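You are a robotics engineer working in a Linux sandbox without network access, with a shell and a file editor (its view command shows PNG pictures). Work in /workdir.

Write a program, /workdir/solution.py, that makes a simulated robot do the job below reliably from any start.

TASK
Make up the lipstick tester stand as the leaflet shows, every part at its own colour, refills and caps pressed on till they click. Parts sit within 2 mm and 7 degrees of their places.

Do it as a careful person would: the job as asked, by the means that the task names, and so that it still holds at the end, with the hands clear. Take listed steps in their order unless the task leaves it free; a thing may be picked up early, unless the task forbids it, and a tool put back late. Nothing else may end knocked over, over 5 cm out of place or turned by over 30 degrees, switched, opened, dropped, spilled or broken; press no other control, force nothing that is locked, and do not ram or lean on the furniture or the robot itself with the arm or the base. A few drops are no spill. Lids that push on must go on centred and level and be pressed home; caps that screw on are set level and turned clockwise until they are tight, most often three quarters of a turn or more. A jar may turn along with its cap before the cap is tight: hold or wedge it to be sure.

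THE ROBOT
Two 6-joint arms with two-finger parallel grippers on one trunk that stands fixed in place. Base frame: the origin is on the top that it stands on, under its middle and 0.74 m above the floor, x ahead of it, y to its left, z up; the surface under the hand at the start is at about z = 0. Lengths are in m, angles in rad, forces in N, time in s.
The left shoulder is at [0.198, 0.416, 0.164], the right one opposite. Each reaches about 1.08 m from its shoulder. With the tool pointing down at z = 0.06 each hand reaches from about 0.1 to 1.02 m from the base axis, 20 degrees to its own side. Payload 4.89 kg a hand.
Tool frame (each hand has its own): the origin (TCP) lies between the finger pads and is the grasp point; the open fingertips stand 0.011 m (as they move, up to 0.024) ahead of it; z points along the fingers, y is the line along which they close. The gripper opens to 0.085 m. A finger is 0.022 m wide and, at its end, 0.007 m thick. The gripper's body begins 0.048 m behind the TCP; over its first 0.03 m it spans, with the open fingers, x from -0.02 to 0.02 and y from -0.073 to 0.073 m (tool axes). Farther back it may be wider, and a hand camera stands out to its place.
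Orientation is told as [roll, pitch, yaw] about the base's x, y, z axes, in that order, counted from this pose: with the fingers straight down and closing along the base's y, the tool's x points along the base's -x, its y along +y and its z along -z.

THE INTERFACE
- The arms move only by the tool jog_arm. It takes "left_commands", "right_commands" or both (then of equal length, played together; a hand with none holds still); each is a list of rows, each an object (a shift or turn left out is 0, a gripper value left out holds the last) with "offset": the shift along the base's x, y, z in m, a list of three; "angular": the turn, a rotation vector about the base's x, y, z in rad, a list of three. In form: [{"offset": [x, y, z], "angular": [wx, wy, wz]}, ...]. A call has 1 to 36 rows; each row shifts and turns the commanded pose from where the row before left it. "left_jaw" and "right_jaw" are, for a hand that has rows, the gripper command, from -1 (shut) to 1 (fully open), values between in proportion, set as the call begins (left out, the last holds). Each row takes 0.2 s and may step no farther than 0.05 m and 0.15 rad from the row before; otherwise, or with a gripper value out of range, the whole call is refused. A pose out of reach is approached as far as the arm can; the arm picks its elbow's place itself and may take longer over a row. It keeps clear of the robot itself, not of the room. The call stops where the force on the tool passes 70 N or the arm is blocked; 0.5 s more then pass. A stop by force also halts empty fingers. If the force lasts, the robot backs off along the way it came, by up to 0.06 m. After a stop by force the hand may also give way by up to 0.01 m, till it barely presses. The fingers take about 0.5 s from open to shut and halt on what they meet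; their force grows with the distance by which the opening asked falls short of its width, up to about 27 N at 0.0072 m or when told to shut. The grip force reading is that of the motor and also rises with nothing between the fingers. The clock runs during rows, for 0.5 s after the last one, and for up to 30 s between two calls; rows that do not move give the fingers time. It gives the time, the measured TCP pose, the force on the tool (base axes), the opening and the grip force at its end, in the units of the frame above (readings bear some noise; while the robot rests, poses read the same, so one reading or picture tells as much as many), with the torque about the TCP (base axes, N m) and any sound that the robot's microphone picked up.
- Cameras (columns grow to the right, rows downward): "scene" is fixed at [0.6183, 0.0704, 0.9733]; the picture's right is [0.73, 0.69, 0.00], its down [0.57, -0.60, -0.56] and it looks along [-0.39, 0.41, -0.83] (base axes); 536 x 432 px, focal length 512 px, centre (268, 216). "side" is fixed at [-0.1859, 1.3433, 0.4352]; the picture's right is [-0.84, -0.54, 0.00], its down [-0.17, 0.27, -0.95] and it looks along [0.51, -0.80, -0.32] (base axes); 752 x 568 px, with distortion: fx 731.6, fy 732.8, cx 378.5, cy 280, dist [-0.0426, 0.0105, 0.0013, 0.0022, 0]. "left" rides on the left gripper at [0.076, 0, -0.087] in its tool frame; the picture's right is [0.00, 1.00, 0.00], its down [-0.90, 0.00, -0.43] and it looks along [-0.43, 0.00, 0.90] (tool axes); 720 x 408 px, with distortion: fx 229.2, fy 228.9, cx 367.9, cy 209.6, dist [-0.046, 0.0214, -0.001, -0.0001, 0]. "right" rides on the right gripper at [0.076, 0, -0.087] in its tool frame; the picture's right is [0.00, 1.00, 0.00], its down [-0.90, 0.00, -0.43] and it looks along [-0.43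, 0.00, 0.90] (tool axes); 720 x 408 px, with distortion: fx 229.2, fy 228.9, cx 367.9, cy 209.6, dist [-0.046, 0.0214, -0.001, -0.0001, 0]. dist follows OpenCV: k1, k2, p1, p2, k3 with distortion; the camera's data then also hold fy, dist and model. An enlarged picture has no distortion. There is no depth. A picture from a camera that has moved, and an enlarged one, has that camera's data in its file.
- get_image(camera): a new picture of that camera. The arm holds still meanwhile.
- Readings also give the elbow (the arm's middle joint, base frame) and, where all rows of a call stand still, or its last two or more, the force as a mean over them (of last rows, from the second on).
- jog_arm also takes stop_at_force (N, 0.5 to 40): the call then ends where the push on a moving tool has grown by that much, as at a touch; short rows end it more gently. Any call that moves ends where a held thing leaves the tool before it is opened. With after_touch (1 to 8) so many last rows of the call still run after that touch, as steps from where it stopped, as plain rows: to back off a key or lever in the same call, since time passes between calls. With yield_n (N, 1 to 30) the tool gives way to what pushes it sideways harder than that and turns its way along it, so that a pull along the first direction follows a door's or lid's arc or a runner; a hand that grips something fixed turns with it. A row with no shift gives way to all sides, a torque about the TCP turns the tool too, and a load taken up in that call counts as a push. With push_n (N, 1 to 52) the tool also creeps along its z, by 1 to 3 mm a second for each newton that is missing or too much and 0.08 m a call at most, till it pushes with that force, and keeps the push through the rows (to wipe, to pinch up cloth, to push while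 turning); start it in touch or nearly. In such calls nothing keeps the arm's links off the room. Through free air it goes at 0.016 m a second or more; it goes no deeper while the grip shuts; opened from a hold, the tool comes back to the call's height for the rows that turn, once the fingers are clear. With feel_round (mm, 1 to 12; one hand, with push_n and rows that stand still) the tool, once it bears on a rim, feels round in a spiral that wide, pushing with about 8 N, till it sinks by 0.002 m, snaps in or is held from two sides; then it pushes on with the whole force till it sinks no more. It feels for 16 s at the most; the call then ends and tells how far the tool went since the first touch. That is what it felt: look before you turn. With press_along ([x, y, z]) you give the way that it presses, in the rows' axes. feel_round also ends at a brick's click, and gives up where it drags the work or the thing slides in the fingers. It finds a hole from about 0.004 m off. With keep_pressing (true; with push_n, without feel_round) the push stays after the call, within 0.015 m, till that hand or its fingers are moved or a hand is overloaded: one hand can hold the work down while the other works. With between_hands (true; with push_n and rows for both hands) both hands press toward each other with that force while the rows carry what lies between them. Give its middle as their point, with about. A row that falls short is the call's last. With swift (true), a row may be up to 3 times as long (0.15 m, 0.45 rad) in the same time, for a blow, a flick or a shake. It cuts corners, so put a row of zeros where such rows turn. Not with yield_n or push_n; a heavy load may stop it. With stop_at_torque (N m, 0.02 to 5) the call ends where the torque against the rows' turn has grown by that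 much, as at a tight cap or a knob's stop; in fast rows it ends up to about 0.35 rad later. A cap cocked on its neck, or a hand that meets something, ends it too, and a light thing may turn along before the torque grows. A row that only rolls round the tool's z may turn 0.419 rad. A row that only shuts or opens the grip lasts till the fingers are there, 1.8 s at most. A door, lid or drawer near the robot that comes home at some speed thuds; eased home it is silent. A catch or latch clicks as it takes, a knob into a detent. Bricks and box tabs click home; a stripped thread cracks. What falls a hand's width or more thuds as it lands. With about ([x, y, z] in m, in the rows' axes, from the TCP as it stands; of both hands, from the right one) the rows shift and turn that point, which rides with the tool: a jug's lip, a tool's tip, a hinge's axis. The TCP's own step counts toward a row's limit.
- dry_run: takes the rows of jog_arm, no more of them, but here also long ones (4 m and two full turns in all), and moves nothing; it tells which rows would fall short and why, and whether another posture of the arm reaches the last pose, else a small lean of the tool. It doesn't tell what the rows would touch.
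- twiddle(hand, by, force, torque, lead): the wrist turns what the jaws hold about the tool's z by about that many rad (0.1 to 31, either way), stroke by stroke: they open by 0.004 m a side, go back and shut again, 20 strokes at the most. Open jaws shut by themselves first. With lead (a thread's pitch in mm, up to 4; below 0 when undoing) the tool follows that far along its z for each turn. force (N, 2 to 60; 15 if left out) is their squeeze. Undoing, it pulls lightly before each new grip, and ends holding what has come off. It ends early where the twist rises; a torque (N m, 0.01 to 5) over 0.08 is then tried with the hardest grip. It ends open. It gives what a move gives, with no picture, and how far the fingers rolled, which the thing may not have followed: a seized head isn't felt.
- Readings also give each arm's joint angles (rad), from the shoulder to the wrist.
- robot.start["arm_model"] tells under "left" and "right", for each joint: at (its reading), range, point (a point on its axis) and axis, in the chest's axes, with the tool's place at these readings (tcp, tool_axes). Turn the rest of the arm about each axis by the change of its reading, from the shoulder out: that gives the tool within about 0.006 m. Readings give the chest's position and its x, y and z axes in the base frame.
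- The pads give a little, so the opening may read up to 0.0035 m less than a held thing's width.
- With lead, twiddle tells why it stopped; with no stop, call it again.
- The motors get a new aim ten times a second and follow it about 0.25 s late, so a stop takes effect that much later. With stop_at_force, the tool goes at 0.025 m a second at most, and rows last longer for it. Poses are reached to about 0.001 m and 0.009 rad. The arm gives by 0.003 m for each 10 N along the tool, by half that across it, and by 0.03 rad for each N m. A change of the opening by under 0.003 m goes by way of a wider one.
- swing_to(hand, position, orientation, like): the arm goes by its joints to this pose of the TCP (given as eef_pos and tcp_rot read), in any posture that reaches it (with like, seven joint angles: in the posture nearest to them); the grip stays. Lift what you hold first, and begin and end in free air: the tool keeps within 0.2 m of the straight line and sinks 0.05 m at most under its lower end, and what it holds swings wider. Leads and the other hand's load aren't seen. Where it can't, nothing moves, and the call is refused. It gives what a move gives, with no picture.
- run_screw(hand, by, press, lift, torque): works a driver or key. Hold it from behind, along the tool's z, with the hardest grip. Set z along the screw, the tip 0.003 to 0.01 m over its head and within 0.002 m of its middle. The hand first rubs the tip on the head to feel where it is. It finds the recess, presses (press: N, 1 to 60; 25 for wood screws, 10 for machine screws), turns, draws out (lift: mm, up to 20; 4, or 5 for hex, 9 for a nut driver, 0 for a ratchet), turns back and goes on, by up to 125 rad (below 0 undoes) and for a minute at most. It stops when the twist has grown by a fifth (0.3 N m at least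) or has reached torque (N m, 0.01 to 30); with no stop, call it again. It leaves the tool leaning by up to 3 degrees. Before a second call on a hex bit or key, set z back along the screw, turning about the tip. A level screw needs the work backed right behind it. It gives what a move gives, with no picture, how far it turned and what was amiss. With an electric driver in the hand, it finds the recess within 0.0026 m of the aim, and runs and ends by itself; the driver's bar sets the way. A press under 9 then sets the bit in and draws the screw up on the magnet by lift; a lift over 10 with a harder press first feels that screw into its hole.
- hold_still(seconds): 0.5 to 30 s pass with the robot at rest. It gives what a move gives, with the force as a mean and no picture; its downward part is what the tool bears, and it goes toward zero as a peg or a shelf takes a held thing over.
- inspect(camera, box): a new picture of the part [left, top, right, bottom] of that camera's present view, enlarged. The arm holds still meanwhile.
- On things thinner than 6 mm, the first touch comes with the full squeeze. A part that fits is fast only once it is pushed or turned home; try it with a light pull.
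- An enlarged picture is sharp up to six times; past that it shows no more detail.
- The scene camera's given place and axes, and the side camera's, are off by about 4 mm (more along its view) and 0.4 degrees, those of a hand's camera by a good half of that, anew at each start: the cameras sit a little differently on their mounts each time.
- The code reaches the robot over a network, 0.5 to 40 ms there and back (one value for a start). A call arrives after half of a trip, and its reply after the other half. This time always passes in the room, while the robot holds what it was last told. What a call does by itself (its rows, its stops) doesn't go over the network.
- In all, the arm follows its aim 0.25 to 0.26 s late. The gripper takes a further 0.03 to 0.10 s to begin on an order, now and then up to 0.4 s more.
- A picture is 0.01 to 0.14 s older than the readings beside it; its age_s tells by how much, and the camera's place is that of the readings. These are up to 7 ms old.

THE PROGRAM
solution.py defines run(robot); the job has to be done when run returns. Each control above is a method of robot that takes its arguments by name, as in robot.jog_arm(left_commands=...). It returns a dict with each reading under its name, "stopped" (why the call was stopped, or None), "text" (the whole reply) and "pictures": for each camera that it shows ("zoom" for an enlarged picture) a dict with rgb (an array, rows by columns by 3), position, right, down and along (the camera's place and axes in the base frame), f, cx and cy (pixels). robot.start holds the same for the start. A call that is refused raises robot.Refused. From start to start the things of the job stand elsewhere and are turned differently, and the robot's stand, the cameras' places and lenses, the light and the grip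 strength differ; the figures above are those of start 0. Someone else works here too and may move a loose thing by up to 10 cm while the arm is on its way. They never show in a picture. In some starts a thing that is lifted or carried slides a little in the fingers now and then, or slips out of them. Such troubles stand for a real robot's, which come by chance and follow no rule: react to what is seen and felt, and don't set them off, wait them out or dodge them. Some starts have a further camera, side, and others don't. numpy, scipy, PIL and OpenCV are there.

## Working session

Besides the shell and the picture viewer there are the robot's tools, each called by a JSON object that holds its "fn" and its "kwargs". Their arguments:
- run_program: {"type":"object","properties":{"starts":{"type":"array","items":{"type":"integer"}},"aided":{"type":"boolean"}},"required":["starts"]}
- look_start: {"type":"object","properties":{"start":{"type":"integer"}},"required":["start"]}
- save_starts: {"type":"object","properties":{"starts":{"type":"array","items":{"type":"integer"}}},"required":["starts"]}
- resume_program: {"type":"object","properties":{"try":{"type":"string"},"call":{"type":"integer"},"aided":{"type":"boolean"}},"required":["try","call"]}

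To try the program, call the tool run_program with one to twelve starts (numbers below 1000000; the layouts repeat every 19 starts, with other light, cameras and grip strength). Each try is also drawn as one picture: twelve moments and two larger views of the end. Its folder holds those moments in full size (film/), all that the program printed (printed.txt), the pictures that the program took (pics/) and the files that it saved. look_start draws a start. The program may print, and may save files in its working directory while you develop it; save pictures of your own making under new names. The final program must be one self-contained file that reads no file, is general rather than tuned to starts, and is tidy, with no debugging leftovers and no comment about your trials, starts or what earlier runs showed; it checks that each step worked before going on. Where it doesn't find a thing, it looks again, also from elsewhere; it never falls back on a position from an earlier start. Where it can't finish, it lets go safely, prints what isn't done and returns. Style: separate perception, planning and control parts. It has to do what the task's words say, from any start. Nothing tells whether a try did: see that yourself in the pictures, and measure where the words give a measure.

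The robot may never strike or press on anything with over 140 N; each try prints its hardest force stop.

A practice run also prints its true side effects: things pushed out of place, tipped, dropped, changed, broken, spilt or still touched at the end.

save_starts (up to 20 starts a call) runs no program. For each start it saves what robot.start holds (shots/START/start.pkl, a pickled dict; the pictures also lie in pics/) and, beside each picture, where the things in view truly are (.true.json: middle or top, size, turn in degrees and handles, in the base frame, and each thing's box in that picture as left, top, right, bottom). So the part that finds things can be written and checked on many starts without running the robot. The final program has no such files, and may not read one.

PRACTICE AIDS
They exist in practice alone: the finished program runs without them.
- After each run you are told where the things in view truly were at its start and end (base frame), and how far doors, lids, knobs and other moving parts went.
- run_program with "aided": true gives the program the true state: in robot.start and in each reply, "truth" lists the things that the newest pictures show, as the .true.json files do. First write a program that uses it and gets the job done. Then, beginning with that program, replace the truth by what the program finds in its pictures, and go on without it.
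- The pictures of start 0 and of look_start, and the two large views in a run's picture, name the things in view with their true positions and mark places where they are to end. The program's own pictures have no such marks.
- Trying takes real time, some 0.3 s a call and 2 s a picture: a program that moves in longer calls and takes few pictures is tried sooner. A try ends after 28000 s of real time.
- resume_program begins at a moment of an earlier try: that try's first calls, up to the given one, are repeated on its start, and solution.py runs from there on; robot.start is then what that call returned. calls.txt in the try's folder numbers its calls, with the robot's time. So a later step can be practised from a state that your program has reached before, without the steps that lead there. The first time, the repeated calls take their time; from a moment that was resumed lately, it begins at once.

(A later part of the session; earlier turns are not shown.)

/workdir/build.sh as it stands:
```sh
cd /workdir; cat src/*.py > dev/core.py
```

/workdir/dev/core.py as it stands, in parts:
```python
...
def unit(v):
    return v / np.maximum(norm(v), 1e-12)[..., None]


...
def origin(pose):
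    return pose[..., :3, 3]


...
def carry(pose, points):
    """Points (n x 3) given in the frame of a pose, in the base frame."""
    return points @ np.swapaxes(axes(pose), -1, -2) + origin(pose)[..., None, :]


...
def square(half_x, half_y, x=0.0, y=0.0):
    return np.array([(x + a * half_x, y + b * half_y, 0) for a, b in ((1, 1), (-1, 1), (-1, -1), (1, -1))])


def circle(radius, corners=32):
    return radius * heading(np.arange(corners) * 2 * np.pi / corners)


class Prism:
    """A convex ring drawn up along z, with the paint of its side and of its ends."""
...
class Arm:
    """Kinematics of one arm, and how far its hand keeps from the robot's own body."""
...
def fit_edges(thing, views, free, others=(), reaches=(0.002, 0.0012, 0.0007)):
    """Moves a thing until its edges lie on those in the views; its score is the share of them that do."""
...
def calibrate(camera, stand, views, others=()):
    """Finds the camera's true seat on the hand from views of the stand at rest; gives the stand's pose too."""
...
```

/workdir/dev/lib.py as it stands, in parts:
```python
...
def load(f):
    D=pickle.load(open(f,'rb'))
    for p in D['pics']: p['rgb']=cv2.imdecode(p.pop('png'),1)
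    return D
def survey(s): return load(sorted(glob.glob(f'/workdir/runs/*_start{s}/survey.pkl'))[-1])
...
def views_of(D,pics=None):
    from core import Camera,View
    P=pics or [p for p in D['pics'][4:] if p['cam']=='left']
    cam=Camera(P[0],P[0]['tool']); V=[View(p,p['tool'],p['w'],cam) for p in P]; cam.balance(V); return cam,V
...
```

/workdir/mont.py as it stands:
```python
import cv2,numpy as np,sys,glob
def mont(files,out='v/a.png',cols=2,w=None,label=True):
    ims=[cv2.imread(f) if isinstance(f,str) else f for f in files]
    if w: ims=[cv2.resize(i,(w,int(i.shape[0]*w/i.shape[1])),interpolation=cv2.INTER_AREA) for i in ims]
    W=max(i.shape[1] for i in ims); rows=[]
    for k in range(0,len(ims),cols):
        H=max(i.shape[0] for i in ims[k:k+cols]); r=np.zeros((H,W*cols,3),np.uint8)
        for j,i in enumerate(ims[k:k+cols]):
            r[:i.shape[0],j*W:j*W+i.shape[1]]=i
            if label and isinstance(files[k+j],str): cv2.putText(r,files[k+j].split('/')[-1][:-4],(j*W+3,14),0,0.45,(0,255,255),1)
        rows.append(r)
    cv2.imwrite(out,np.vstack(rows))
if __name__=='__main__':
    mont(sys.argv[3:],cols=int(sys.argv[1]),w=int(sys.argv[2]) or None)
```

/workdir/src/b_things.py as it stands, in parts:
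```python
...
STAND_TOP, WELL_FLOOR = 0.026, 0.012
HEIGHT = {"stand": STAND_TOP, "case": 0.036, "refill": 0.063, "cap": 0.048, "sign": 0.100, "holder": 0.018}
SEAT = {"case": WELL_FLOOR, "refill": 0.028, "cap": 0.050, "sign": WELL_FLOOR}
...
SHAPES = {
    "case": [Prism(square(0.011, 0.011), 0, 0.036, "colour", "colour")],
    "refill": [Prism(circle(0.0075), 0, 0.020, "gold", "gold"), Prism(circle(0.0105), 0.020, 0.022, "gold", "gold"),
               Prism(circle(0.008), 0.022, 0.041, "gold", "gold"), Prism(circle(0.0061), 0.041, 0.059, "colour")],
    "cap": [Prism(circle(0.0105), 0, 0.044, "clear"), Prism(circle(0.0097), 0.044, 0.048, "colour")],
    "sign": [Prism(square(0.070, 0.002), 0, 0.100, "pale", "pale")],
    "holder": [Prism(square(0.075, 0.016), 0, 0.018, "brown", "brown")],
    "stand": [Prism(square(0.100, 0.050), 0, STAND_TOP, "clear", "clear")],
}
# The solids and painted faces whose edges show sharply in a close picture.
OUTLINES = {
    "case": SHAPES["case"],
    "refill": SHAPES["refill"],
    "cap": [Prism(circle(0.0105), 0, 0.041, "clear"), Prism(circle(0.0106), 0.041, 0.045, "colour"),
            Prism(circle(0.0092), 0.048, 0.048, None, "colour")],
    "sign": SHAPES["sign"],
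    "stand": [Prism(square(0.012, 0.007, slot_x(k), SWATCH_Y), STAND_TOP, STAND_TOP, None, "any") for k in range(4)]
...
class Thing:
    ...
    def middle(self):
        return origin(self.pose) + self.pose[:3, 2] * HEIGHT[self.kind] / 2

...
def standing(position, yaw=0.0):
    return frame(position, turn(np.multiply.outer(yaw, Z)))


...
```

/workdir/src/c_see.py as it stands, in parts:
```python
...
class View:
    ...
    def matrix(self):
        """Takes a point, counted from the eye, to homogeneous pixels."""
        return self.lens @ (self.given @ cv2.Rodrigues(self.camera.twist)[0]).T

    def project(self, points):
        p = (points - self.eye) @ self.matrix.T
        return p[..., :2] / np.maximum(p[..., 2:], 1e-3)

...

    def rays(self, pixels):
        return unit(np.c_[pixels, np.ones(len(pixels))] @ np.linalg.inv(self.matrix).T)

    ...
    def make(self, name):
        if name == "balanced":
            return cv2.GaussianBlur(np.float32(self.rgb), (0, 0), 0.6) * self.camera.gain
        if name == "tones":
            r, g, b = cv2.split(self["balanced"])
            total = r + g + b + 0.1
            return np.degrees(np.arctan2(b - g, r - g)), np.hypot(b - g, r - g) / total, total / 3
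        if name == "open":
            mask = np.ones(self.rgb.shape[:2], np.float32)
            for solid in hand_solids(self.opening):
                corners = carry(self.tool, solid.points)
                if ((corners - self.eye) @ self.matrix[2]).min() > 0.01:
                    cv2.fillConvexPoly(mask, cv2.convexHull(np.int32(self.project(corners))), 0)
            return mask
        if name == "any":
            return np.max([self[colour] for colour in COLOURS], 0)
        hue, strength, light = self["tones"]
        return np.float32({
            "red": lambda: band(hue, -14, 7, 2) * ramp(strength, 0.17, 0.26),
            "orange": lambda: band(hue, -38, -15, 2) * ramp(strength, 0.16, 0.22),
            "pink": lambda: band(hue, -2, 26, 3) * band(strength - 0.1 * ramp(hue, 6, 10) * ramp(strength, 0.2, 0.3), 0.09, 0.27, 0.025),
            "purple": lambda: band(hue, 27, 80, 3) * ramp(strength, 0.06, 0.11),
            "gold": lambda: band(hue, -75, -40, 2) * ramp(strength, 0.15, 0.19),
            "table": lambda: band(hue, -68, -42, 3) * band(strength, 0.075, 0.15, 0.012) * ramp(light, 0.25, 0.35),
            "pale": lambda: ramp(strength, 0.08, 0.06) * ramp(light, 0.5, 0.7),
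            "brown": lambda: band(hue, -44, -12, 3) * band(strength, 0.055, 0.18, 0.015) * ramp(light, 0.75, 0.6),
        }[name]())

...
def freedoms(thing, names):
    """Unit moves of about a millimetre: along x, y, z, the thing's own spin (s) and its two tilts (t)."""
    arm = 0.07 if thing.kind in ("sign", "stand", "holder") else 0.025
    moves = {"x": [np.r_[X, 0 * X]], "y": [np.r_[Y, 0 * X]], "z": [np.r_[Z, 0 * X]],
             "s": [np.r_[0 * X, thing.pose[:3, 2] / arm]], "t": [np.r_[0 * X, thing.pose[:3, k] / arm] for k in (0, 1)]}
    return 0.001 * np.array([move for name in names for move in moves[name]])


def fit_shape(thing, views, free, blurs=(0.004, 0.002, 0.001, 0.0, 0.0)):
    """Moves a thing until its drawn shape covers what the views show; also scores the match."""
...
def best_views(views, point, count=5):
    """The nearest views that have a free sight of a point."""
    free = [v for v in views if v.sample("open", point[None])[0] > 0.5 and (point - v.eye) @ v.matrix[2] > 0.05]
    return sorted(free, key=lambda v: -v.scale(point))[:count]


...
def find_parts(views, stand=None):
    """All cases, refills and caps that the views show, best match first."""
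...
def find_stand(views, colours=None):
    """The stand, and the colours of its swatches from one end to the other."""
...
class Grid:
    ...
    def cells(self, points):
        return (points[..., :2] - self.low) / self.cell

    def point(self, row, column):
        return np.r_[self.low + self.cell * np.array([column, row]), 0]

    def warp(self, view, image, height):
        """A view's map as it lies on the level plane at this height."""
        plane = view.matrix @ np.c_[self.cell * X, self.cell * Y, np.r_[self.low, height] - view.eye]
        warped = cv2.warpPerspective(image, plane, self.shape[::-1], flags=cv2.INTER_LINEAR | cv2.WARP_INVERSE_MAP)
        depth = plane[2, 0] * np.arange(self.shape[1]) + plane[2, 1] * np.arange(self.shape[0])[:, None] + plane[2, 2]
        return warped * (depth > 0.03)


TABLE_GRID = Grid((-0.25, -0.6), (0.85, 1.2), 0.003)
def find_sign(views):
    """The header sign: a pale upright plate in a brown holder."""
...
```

```bash
cd /workdir && python - <<'E'
s=open('src/b_things.py').read()
a=s.index('OUTLINES = {'); b=s.index('    "sign": SHAPES["sign"],')
s=s[:a]+'''OUTLINES = {
    "case": [Prism(square(0.011, 0.011), 0.0004, 0.0348, "colour", "colour")],
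    "refill": [Prism(circle(0.0076), 0.0015, 0.020, "gold", "gold"), *SHAPES["refill"][1:3], Prism(circle(0.0061), 0.0425, 0.059, "colour")],
    "cap": [Prism(circle(0.0106), -0.0003, 0.0406, "clear"), Prism(circle(0.0107), 0.0406, 0.0455, "colour"),
            Prism(circle(0.0091), 0.048, 0.048, None, "colour")],
'''+s[b:]
open('src/b_things.py','w').write(s)
E
cat > src/e_map.py <<'E'


LEVELS = np.array([0.004, 0.015, 0.026, 0.04, 0.055, 0.07, 0.085, 0.1, 0.115])
LOW_THINGS, TRAY_TOP = 0.11, 0.026


def disc(radius):
    return cv2.getStructuringElement(cv2.MORPH_ELLIPSE, (2 * int(round(radius / TABLE_GRID.cell)) + 1,) * 2)


def footprint(points, margin=0.0):
    """The cells of the table that lie under the hull of some points."""
    mask = np.zeros(TABLE_GRID.shape, np.uint8)
    cv2.fillConvexPoly(mask, np.int32(np.round(16 * cv2.convexHull(np.float32(TABLE_GRID.cells(points))))), 1, shift=4)
    return cv2.dilate(mask, disc(margin)) > 0


class Clutter:
    """How high the things that are no part of the job may stand, carved from where views show bare table."""

    def __init__(self, bases):
        self.bases = bases
        self.bare, self.sight = np.zeros((2, len(LEVELS)) + TABLE_GRID.shape, np.float32)
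        self.white, self.own = np.zeros((2,) + TABLE_GRID.shape, np.float32)

    def add(self, view, things):
        bare = np.uint8(view["table"] > 0.4)
        for thing in things:
            if thing.kind != "sign" and view.faces(thing.corners):
                grown = thing.corners + 0.004 * unit(thing.corners - thing.middle)
                cv2.fillConvexPoly(bare, cv2.convexHull(np.int32(view.project(grown))), 1)
        bare = np.float32(cv2.erode(cv2.morphologyEx(bare, cv2.MORPH_CLOSE, np.ones((2, 2), np.uint8)), np.ones((2, 2), np.uint8)))
        for k, level in enumerate(LEVELS):
            self.bare[k] += TABLE_GRID.warp(view, bare * view["open"], level)
            self.sight[k] += TABLE_GRID.warp(view, view["open"], level)
        self.white += TABLE_GRID.warp(view, view["pale"] * view["open"], TRAY_TOP)

    def heights(self):
        free = self.bare > np.clip(0.25 * self.sight, 0.6, 1.6)
        table = cv2.morphologyEx(np.uint8(free[0]), cv2.MORPH_OPEN, disc(0.012)) > 0
        within = footprint(np.array([TABLE_GRID.point(*cell) for cell in np.argwhere(table)[::7]]))
        blocked = ~free[0] & within
        for base in self.bases:
            blocked &= ~footprint(base + circle(0.105))
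        blocked = cv2.morphologyEx(np.uint8(blocked), cv2.MORPH_OPEN, np.ones((3, 3), np.uint8))
        inward = cv2.distanceTransform(np.uint8((blocked > 0) | ~within), cv2.DIST_L2, 3) * TABLE_GRID.cell
        hull = np.where(free.any(0), LEVELS[free.argmax(0)], LOW_THINGS + 2 * inward)
        return np.float32(hull * blocked), table
E
python - <<'E'
s=open('/workdir/src/c_see.py').read()
s=s.replace('''    def rays(self, pixels):''','''    def faces(self, points):
        return ((points - self.eye) @ self.matrix[2]).min() > 0.01

    def rays(self, pixels):''')
s=s.replace("if ((corners - self.eye) @ self.matrix[2]).min() > 0.01:","if self.faces(corners):")
open('/workdir/src/c_see.py','w').write(s)
E
sh build.sh; cat >> dev/lib.py <<'E'
def perceive(s):
    import core as c
    D=survey(s); cam,V=views_of(D); stand,cols=c.find_stand(V)
    stand=c.calibrate(cam,stand,c.best_views(V,stand.middle,6))
    return D,cam,V,stand,cols,c.find_parts(V,stand),c.find_sign(V)
def draw_map(H,table,truth=None,things=()):
    import core as c
    im=cv2.applyColorMap(np.uint8(np.clip(H/0.13,0,1)*255),cv2.COLORMAP_JET); im[H==0]=(0,0,0); im[(H==0)&table]=(70,70,70)
    for n,t in (truth or {}).items():
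        P=c.carry(c.standing(t['centre'],np.radians(t['yaw'])),c.square(t['size'][0]/2,t['size'][1]/2)); cv2.polylines(im,[np.int32(c.TABLE_GRID.cells(P))],True,(255,255,255),1)
    return cv2.rotate(im,cv2.ROTATE_90_COUNTERCLOCKWISE)[:,::-1]
E
cat > dev/m1.py <<'E'
from lib import *
from core import *
import time
ims=[]
for s in map(int,sys.argv[1:]):
    D,cam,V,stand,cols,parts,sign=perceive(s); t=time.time()
    C=Clutter([np.array([.06,.42,0]),np.array([.06,-.42,0])])
    for v in V: C.add(v,parts+[stand])
    H,table=C.heights(); print(s,time.time()-t,(cam.offset-cam.told)*1e3,cam.twist*1e3)
    ims.append(draw_map(H,table,D['truth']))
mont(ims,'/workdir/v/a.png',cols=2,w=900)
E
cd dev; OMP_NUM_THREADS=1 python m1.py 0 1 3 7 12 16
```

```text
0 0.528773307800293 [-4.0072  0.6538  1.316 ] [-3.8014  1.9169  2.4258]
1 0.5872313976287842 [-1.1423  1.1458 -0.191 ] [1.3281 2.4124 1.4789]
3 0.5295615196228027 [-1.8954  0.985  -3.6629] [-3.8456 -2.028   1.0534]
7 0.5276877880096436 [-2.8242  0.7468 -1.4649] [-1.1998 -4.9221 -1.1405]
12 0.5367014408111572 [ 5.1253 -0.7191 -1.2908] [3.8239 2.5263 2.05  ]
16 0.5261330604553223 [-0.8463 -0.8121 -4.9527] [ 1.2406  1.873  -1.0436]
```

View /workdir/v/a.png

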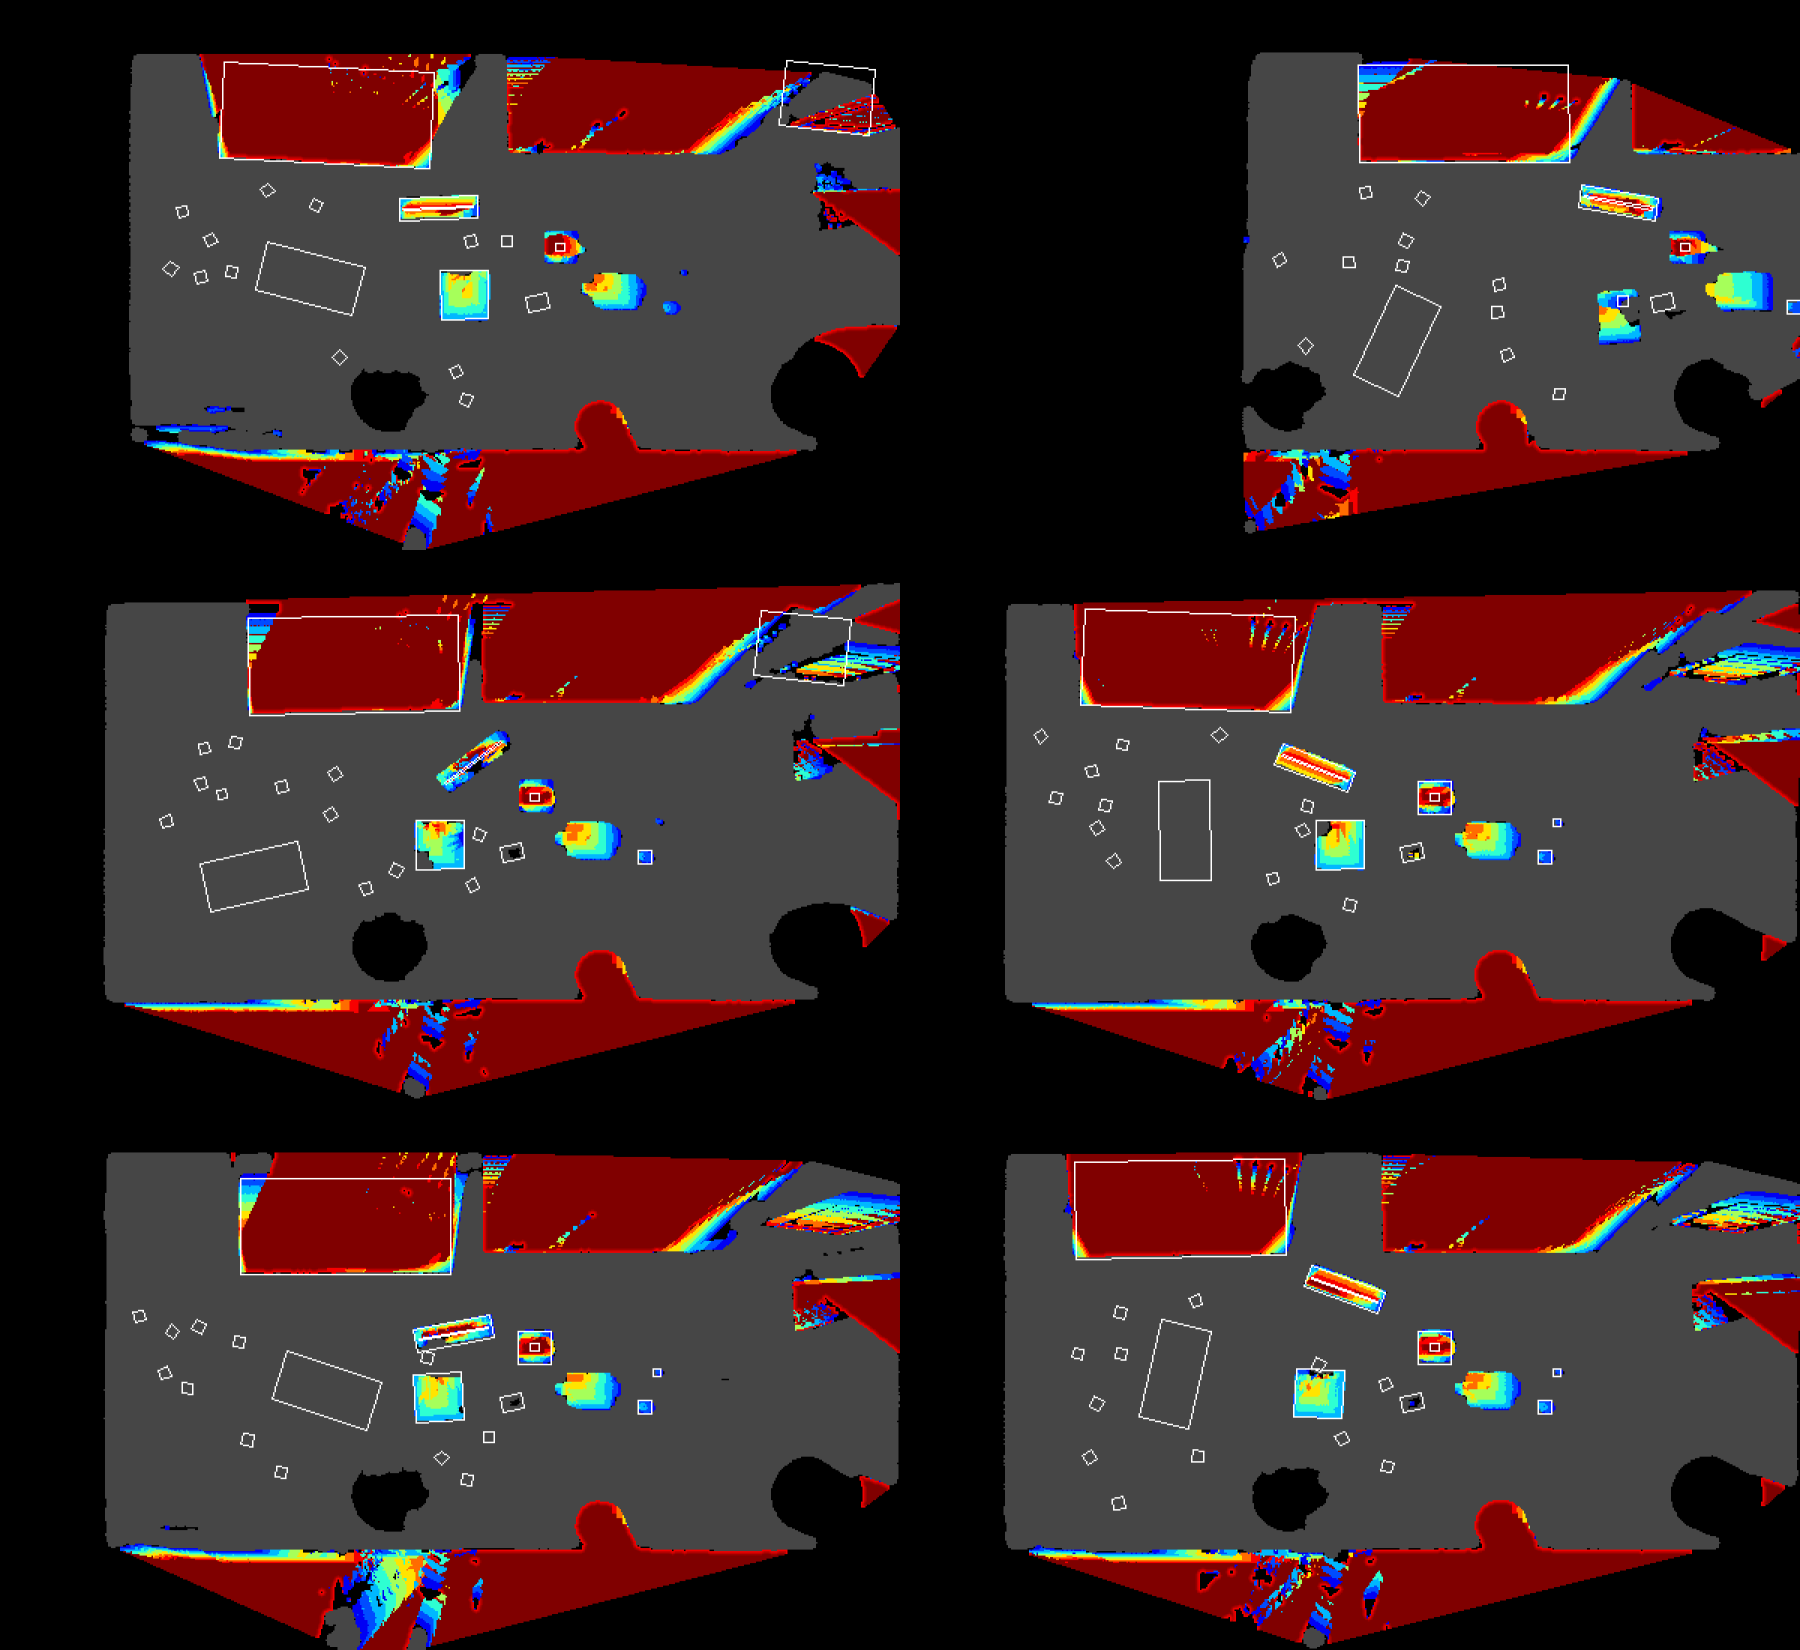

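```bash
cd /workdir/dev && cat > m2.py <<'E'
from lib import *
from core import *
ims=[]
for s in map(int,sys.argv[1:]):
    D=survey(s); cam,V=views_of(D); c=np.array(D['truth']['neroli flask']['centre'])
    for v in best_views(V,c,3):
        u,w=v.project(c[None])[0]; im=cv2.getRectSubPix(np.uint8(np.clip(v['balanced'][...,::-1]*130,0,255)),(100,100),(u,w)); m=cv2.getRectSubPix(np.uint8(v['table']*255),(100,100),(u,w))
        ims+= [cv2.resize(im,(200,200),interpolation=cv2.INTER_CUBIC),cv2.resize(cv2.cvtColor(m,8),(200,200))]
mont(ims,'/workdir/v/a.png',cols=6)
E
OMP_NUM_THREADS=1 python m2.py 0 1 3 16
```

```text
(no output)
```

View /workdir/v/a.png

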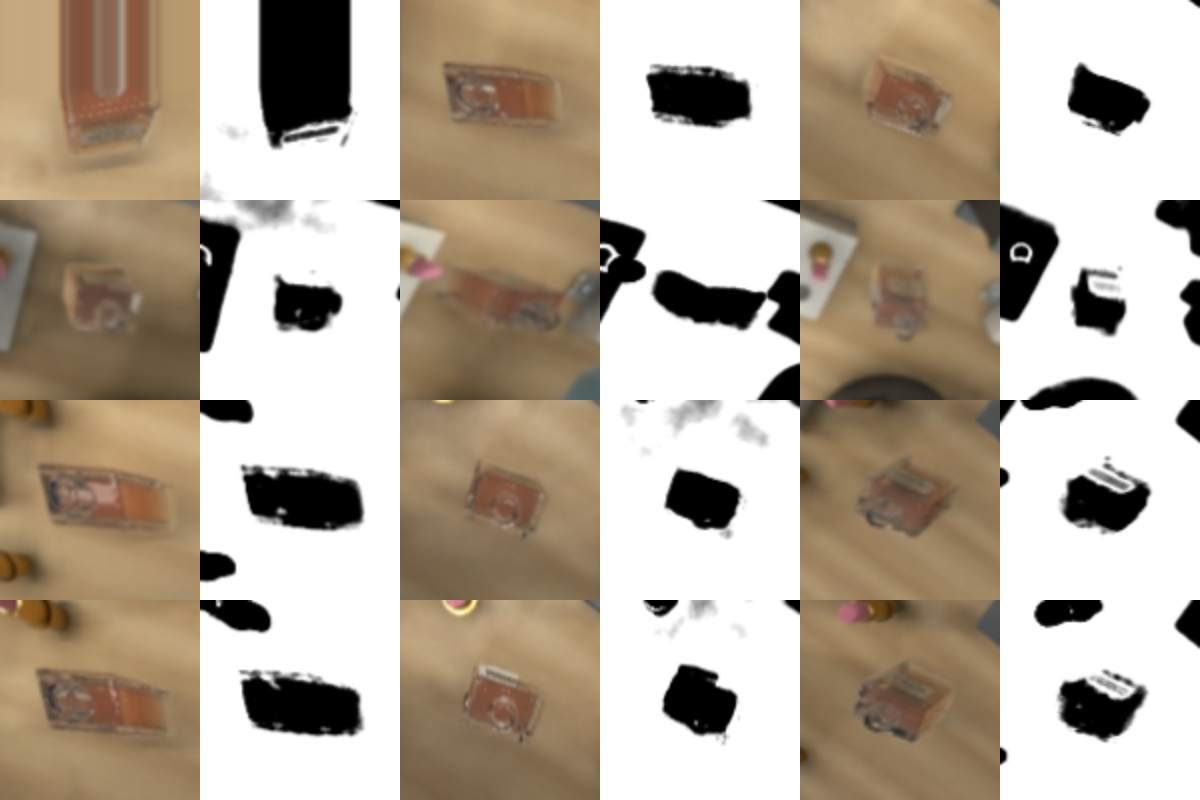

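```bash
cd /workdir && python - <<'E'
s=open('src/b_things.py').read()
s=s.replace('"holder": 0.018}','"rack": 0.028}')
s=s.replace('''    "holder": [Prism(square(0.075, 0.016), 0, 0.018, "brown", "brown")],
''','''    "rack": [Prism(square(0.048, 0.048), 0, 0.028, "pale", "pale")],
''')
open('src/b_things.py','w').write(s)
s=open('src/c_see.py').read()
s=s.replace('("sign", "stand", "holder")','("sign", "stand", "rack")')
s+='''

def find_rack(views):
    """The white rack for refills, if there is one."""
    sight = sum(TABLE_GRID.warp(v, v["open"], HEIGHT["rack"]) for v in views)
    white = sum(TABLE_GRID.warp(v, v["pale"] * v["open"], HEIGHT["rack"]) for v in views) / np.maximum(sight, 2)
    spot = cv2.blur(np.float32(white), (25, 25)) - 1.5 * cv2.blur(np.float32(white), (61, 61))
    peaks = np.argwhere((spot == ndimage.maximum_filter(spot, 31)) & (spot > 0.1))
    racks = []
    for peak in sorted(peaks, key=lambda p: -spot[tuple(p)])[:3]:
        centre = TABLE_GRID.point(*peak)
        racks += [fit_shape(Thing("rack", "", standing(centre, yaw)), best_views(views, centre), "xys", (0.008, 0.004, 0.002, 0.0))
                  for yaw in (0, np.pi / 4)]
    return max((rack for rack in racks if rack.score > 0.6), key=lambda rack: rack.score, default=None)
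'''
open('src/c_see.py','w').write(s)
E
cat > src/e_map.py <<'E'


LEVELS = np.array([0.004, 0.015, 0.026, 0.04, 0.055, 0.07, 0.085, 0.1, 0.115])
TALL_SLOPE = 2.0


def disc(radius):
    return cv2.getStructuringElement(cv2.MORPH_ELLIPSE, (2 * int(round(radius / TABLE_GRID.cell)) + 1,) * 2)


def footprint(points):
    """The cells of the table that lie under the hull of some points."""
    mask = np.zeros(TABLE_GRID.shape, np.uint8)
    cv2.fillConvexPoly(mask, np.int32(np.round(16 * cv2.convexHull(np.float32(TABLE_GRID.cells(points))))), 1, shift=4)
    return mask > 0


class Clutter:
    """How high things that are no part of the job may stand, carved out from where views show bare table."""

    def __init__(self, bases):
        self.bases = bases
        self.bare, self.sight = np.zeros((2, len(LEVELS)) + TABLE_GRID.shape, np.float32)

    def add(self, view, known):
        bare = np.uint8(view["table"] > 0.4)
        for thing in known:
            if thing.kind != "sign" and view.faces(thing.corners):
                grown = thing.corners + 0.005 * unit(thing.corners - thing.middle)
                cv2.fillConvexPoly(bare, cv2.convexHull(np.int32(view.project(grown))), 1)
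        bare = np.float32(cv2.erode(bare, np.ones((3, 3), np.uint8))) * view["open"]
        for k, level in enumerate(LEVELS):
            self.bare[k] += TABLE_GRID.warp(view, bare, level)
            self.sight[k] += TABLE_GRID.warp(view, view["open"], level)

    def maps(self):
        """The heights, and the mask of free table."""
        free = self.bare > np.clip(0.3 * self.sight, 0.6, 2.6)
        free[:3] &= np.logical_and.accumulate(free[3::-1])[:0:-1]
        labels, _ = ndimage.label(cv2.morphologyEx(np.uint8(free[0]), cv2.MORPH_OPEN, disc(0.012)))
        table = labels == 1 + np.bincount(labels.ravel(), minlength=2)[1:].argmax()
        within = footprint(np.array([TABLE_GRID.point(*cell) for cell in np.argwhere(table)[::7]]))
        blocked = ~free[0] & within
        for base in self.bases:
            blocked &= ~footprint(base + circle(0.11))
        blocked = cv2.morphologyEx(np.uint8(blocked), cv2.MORPH_OPEN, np.ones((3, 3), np.uint8))
        inward = cv2.distanceTransform(np.uint8((blocked > 0) | ~within), cv2.DIST_L2, 3) * TABLE_GRID.cell
        hull = np.where(free.any(0), LEVELS[free.argmax(0)], np.minimum(LEVELS[-1] + TALL_SLOPE * inward, 0.28))
        return cv2.dilate(np.float32(hull * blocked), disc(0.003)), table
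E
sh build.sh; cd dev; cat > m1.py <<'E'
from lib import *
from core import *
import time
ims=[]
for s in map(int,sys.argv[1:]):
    D,cam,V,stand,cols,parts,sign=perceive(s); t=time.time(); rack=find_rack(V)
    C=Clutter([np.array([.06,.42,0]),np.array([.06,-.42,0])])
    for v in V: C.add(v,parts+[stand]+[rack]*bool(rack))
    H,table=C.maps(); print(s,round(time.time()-t,1),rack and (round(rack.score,2),rack.middle.round(3)),D['truth'].get('refill holder',{}).get('centre'))
    ims.append(draw_map(H,table,D['truth']))
mont(ims,'/workdir/v/a.png',cols=3,w=500)
E
OMP_NUM_THREADS=1 python m1.py 0 1 3 4 5 7 10 12 16
```

```text
0 0.7 (0.85, array([0.258, 0.271, 0.014])) [0.26, 0.27, 0.014]
1 0.9 (0.69, array([ 0.264, -0.475,  0.014])) None
3 0.7 (0.85, array([0.259, 0.321, 0.014])) [0.26, 0.32, 0.014]
4 0.7 None [0.241, 0.377, 0.014]
5 0.7 (0.7, array([ 0.264, -0.473,  0.014])) None
7 0.7 (0.8, array([0.258, 0.321, 0.014])) [0.26, 0.32, 0.014]
10 0.6 (0.71, array([0.28 , 0.286, 0.014])) [0.281, 0.281, 0.014]
12 0.6 (0.82, array([0.255, 0.323, 0.014])) [0.256, 0.322, 0.014]
16 0.7 (0.83, array([0.262, 0.365, 0.014])) [0.263, 0.361, 0.014]
```

View /workdir/v/a.png

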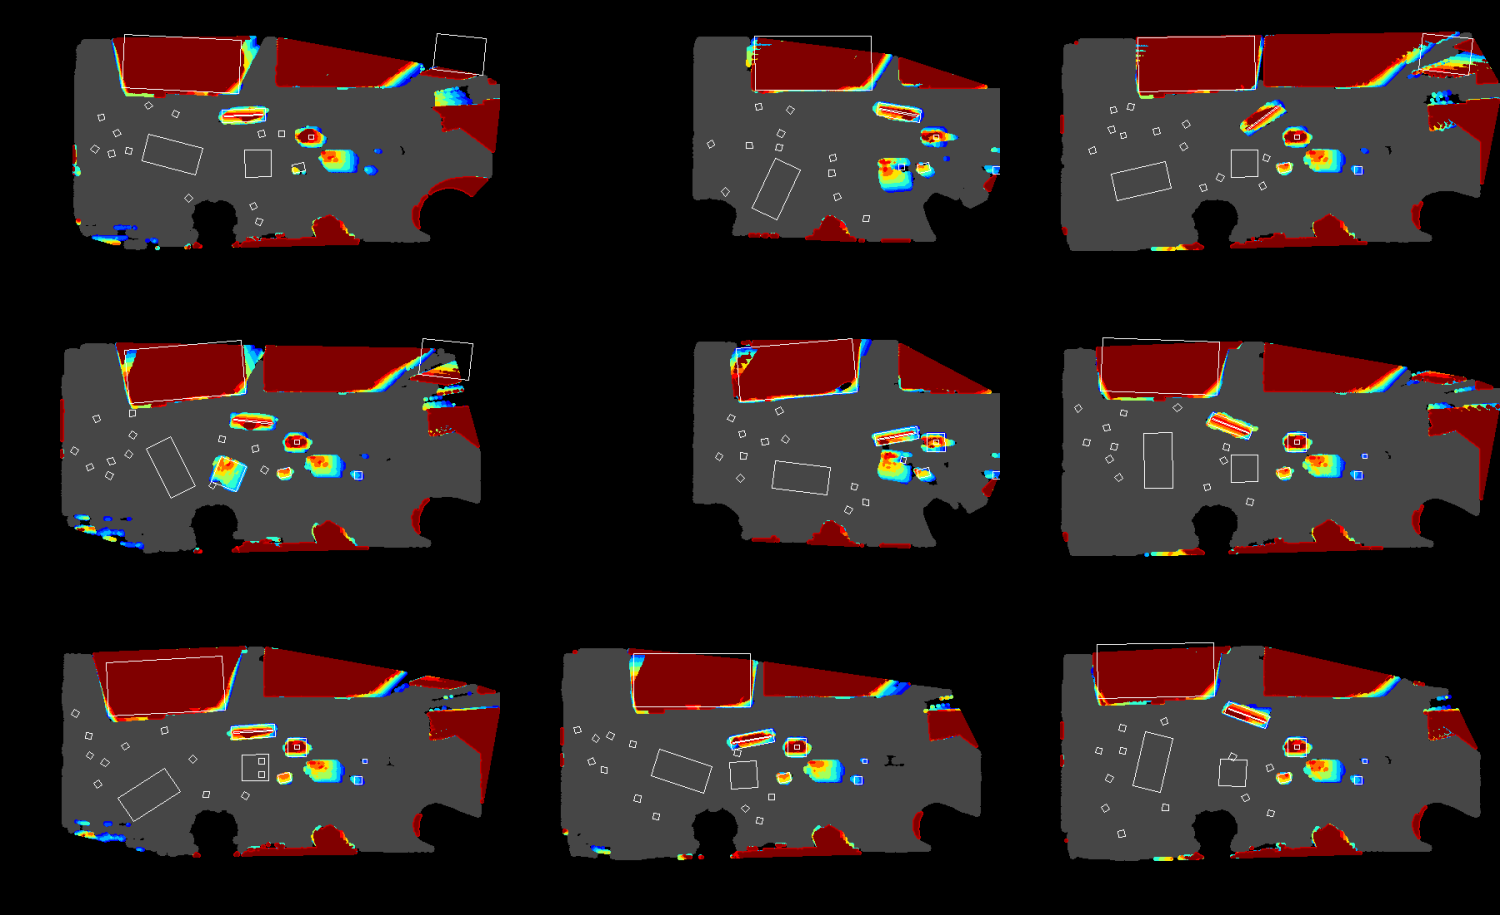

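```bash
cd /workdir/dev && cat > m3.py <<'E'
from lib import *
from core import *
for s in map(int,sys.argv[1:]):
    D=survey(s); cam,views=views_of(D); stand,cols=find_stand(views); calibrate(cam,stand,best_views(views,stand.middle,6))
    sight = sum(TABLE_GRID.warp(v, v["open"], HEIGHT["rack"]) for v in views)
    white = sum(TABLE_GRID.warp(v, v["pale"] * v["open"], HEIGHT["rack"]) for v in views) / np.maximum(sight, 2)
    spot = cv2.blur(np.float32(white), (25, 25)) - 1.5 * cv2.blur(np.float32(white), (61, 61))
    peaks = np.argwhere((spot == ndimage.maximum_filter(spot, 31)) & (spot > 0.05)); o=[]
    for peak in sorted(peaks, key=lambda p: -spot[tuple(p)])[:3]:
        c=TABLE_GRID.point(*peak); bv=best_views(views,c)
        if len(bv)<2: continue
        r=max([fit_shape(Thing("rack", "", standing(c, yaw)), bv, "xys", (0.008, 0.004, 0.002, 0.0)) for yaw in (0,.52,1.05)],key=lambda r:r.score)
        e=fit_edges(r,bv[:3],'xys',reaches=(.005,.003,.002)) if 'rack' in OUTLINES else r
        o.append('%s sp %.2f sc %.2f ed %.2f'%(r.middle[:2].round(2),spot[tuple(peak)],r.score,e.score))
    print(s,D['truth'].get('refill holder',{}).get('centre'),o)
E
cd ..; sed -i 's/^    "sign": SHAPES\["sign"\],/    "sign": SHAPES["sign"],\n    "rack": SHAPES["rack"],/' src/b_things.py; sh build.sh; cd dev; OMP_NUM_THREADS=1 python m3.py 1 2 4 5 6 8 9 10 11 13 14 15 17 18
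```

```text
1 None ['[ 0.26 -0.47] sp 0.46 sc 0.69 ed 0.17', '[ 0.22 -0.22] sp 0.42 sc 0.65 ed 0.61', '[ 0.45 -0.24] sp 0.18 sc 0.28 ed 0.12']
2 [0.26, 0.27, 0.014] ['[ 0.27 -0.03] sp 0.54 sc 0.56 ed 0.13', '[0.26 0.27] sp 0.34 sc 0.81 ed 0.65', '[-0.1  -0.28] sp 0.19 sc 0.17 ed 0.16']
4 [0.241, 0.377, 0.014] ['[0.27 0.02] sp 0.47 sc 0.53 ed 0.16', '[0.24 0.38] sp 0.35 sc 0.80 ed 0.50', '[ 0.69 -0.27] sp 0.19 sc 0.31 ed 0.18']
5 None ['[ 0.27 -0.23] sp 0.49 sc 0.69 ed 0.68', '[ 0.26 -0.47] sp 0.46 sc 0.70 ed 0.23', '[0.55 0.3 ] sp 0.15 sc 0.58 ed 0.22']
6 [0.272, 0.354, 0.014] ['[0.27 0.02] sp 0.45 sc 0.52 ed 0.20', '[0.27 0.35] sp 0.30 sc 0.80 ed 0.66', '[ 0.69 -0.27] sp 0.19 sc 0.29 ed 0.11']
8 None ['[ 0.27 -0.03] sp 0.54 sc 0.56 ed 0.09', '[0.25 0.33] sp 0.25 sc 0.69 ed 0.14', '[-0.08 -0.3 ] sp 0.22 sc 0.28 ed 0.11']
9 None ['[0.27 0.02] sp 0.46 sc 0.57 ed 0.09', '[0.26 0.29] sp 0.32 sc 0.73 ed 0.64', '[ 0.69 -0.27] sp 0.17 sc 0.30 ed 0.15']
10 [0.281, 0.281, 0.014] ['[0.27 0.02] sp 0.45 sc 0.57 ed 0.10', '[0.28 0.29] sp 0.31 sc 0.71 ed 0.60']
11 [0.26, 0.32, 0.014] ['[0.27 0.02] sp 0.45 sc 0.57 ed 0.11', '[0.26 0.32] sp 0.29 sc 0.79 ed 0.68', '[ 0.69 -0.28] sp 0.19 sc 0.30 ed 0.15']
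13 [0.159, 0.292, 0.014] ['[0.27 0.02] sp 0.46 sc 0.54 ed 0.14', '[0.16 0.3 ] sp 0.24 sc 0.68 ed 0.65', '[ 0.69 -0.27] sp 0.18 sc 0.31 ed 0.19']
14 [0.26, 0.32, 0.014] ['[0.27 0.03] sp 0.46 sc 0.55 ed 0.11', '[ 0.26 -0.62] sp 0.40 sc 0.29 ed 0.06', '[0.26 0.32] sp 0.33 sc 0.79 ed 0.68']
15 [0.172, 0.302, 0.014] ['[0.27 0.02] sp 0.44 sc 0.55 ed 0.20', '[0.17 0.3 ] sp 0.31 sc 0.80 ed 0.76']
17 [0.267, 0.224, 0.014] ['[ 0.27 -0.02] sp 0.53 sc 0.56 ed 0.16', '[0.27 0.23] sp 0.30 sc 0.79 ed 0.69', '[0.43 0.22] sp 0.16 sc 0.21 ed 0.14']
18 [0.276, 0.378, 0.014] ['[0.27 0.02] sp 0.47 sc 0.58 ed 0.22', '[0.27 0.38] sp 0.29 sc 0.69 ed 0.63', '[-0.25 -0.06] sp 0.18 sc 0.17 ed 0.12']
```

```bash
cd /workdir && python - <<'E'
s=open('src/c_see.py').read()
a=s.index('\n\ndef find_rack'); s=s[:a]
open('src/c_see.py','w').write(s)
s=open('src/d_fine.py').read()
s+='''

def find_rack(views):
    """The white rack for refills, if there is one."""
    sight = sum(TABLE_GRID.warp(v, v["open"], HEIGHT["rack"]) for v in views)
    white = np.float32(sum(TABLE_GRID.warp(v, v["pale"] * v["open"], HEIGHT["rack"]) for v in views) / np.maximum(sight, 2))
    spot = cv2.blur(white, (25, 25)) - 1.5 * cv2.blur(white, (61, 61))
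    peaks = np.argwhere((spot == ndimage.maximum_filter(spot, 31)) & (spot > 0.15))
    racks = []
    for peak in sorted(peaks, key=lambda p: -spot[tuple(p)])[:3]:
        centre = TABLE_GRID.point(*peak)
        near = best_views(views, centre)
        for yaw in np.radians([0, 30, 60]) if near else ():
            rack = fit_shape(Thing("rack", "", standing(centre, yaw)), near, "xys", (0.008, 0.004, 0.002, 0.0))
            racks.append(fit_edges(rack, near[:3], "xys", reaches=(0.005, 0.003, 0.002)))
    return max((rack for rack in racks if rack.score > 0.35), key=lambda rack: rack.score, default=None)
'''
open('src/d_fine.py','w').write(s)
E
sh build.sh; cd dev; cat > t0.py <<'E'
from lib import *
from core import *
import collections
E=collections.defaultdict(list)
for s in range(19):
    D=pickle.load(open(sorted(glob.glob(f'/workdir/runs/*_start{s}/survey.pkl'))[-1],'rb'))
    L=D['log']
    if s==0: A=Arm('left',D['start']); print(A.limits, A.base,A.wrist,A.tool,A.wrist_out,A.shoulder_out)
    e=np.array([origin(l[2])-origin(l[1]) for l in L])*1e3; tags=np.array([l[0] for l in L]); sm=np.isin(tags,['tan','rad'])
    if not sm.any(): continue
    b=e[sm].mean(0)
    for t in set(tags): E[t]+=list(e[tags==t]-b)
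    if s in(1,7,13,2): print(s,b.round(2),'\n',np.c_[e-b][-50:,:2].round(1).T)
for t,v in E.items(): print(t,len(v),np.sqrt((np.array(v)**2).mean(0)).round(2))
E
python t0.py
```

```text
Traceback (most recent call last):
  File "/workdir/dev/t0.py", line 7, in <module>
    L=D['log']
      ~^^^^^^^
KeyError: 'log'
```

```bash
cd /workdir/dev; sed -i "s/L=D\['log'\]/L=D.get('log')/; s/^    e=np.array/    if not L: continue\n    e=np.array/; s/s in(1,7,13,2)/s in(7,13)/" t0.py; python t0.py
```

```text
[[-2.9671  2.9671]
 [-1.6581  1.9548]
 [ 0.0349  2.8623]
 [-1.1519  4.7648]
 [-2.9671  2.9671]
 [-3.0543  3.0543]] [0.0599 0.42   0.164 ] 0.09992972 0.24209999999999998 0.13403280000000004 0.13794400000000004
7 [-0.2   0.65  0.45] 
 [[ 0.4  0.8 -1.2  1.8  0.3 -0.5 -1.2 -0.4 -0.1 -0.1  0.2  0.5  1.2  0.8  1.4  1.   1.5  0.9  0.  -0.3 -0.8 -0.7 -0.3  0.  -0.3 -0.8 -0.9 -0.4 -0.9 -0.6 -0.1  0.4 -0.3
   0.2 -0.  -0.1 -1.   0.1 -0.2 -0.  -0.  -0.  -1.5 -0.6 -1.  -0.  -1.4  2.5  0.9 -1.1]
 [ 0.8  0.1  0.5  1.1 -1.5 -0.9 -0.9  0.2 -0.3  0.3 -0.3 -0.6 -0.2  0.3  0.1  0.7  0.7  0.3 -0.2  0.3 -0.1  0.5 -0.4 -0.7 -0.7 -1.1 -0.5 -0.2  0.7 -0.   0.4  0.8  0.5
   0.9  0.3  0.3  0.7  0.3 -0.4 -0.4 -0.4 -0.5 -0.2 -1.8 -1.6 -0.5 -0.6 -0.1 -1.9 -1.2]]
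13 [-0.16  0.66  0.12] 
 [[ 0.5 -1.4 -0.1 -0.9 -1.2 -0.5 -0.7 -1.  -0.   0.3  0.6 -0.8 -0.7 -0.5 -0.2  0.7  0.4  0.4  0.3  0.3  0.6 -0.   1.1  0.5 -0.  -1.2 -0.4 -0.3 -0.4  0.5  0.1  0.6  0.2
  -0.1 -0.3 -0.6 -0.5 -0.8 -0.3 -0.3 -0.8 -0.8 -1.5 -0.8 -0.2 -0.6 -2.7 -0.8 -1.3 -0.5]
 [ 2.5  1.   0.9  1.8 -0.4 -0.9 -0.5 -0.   1.   0.4 -0.   0.3  0.8  0.4 -0.   0.1  0.6 -0.5 -0.5  0.   0.  -0.3  0.  -0.3 -0.7  0.1  0.1  0.7  0.4 -0.2 -0.6 -0.2 -0.4
  -0.3 -0.4  0.5  0.3  0.2 -0.2 -0.1  0.8  0.7  0.9  0.8  1.   0.4  1.5  1.8  0.9  0. ]]
 150 [1.31 1.26 1.16]
away 40 [1.25 0.91 1.14]
tan 140 [0.47 0.45 0.42]
zslow 30 [0.34 0.78 0.48]
wait 10 [0.46 0.85 0.53]
hover 10 [0.77 0.92 0.96]
rad 140 [0.44 0.46 0.37]
back0 20 [1.32 0.78 1.12]
back1 20 [0.8  0.61 0.76]
z 40 [0.37 0.49 0.47]
down 10 [0.71 0.72 0.77]
```

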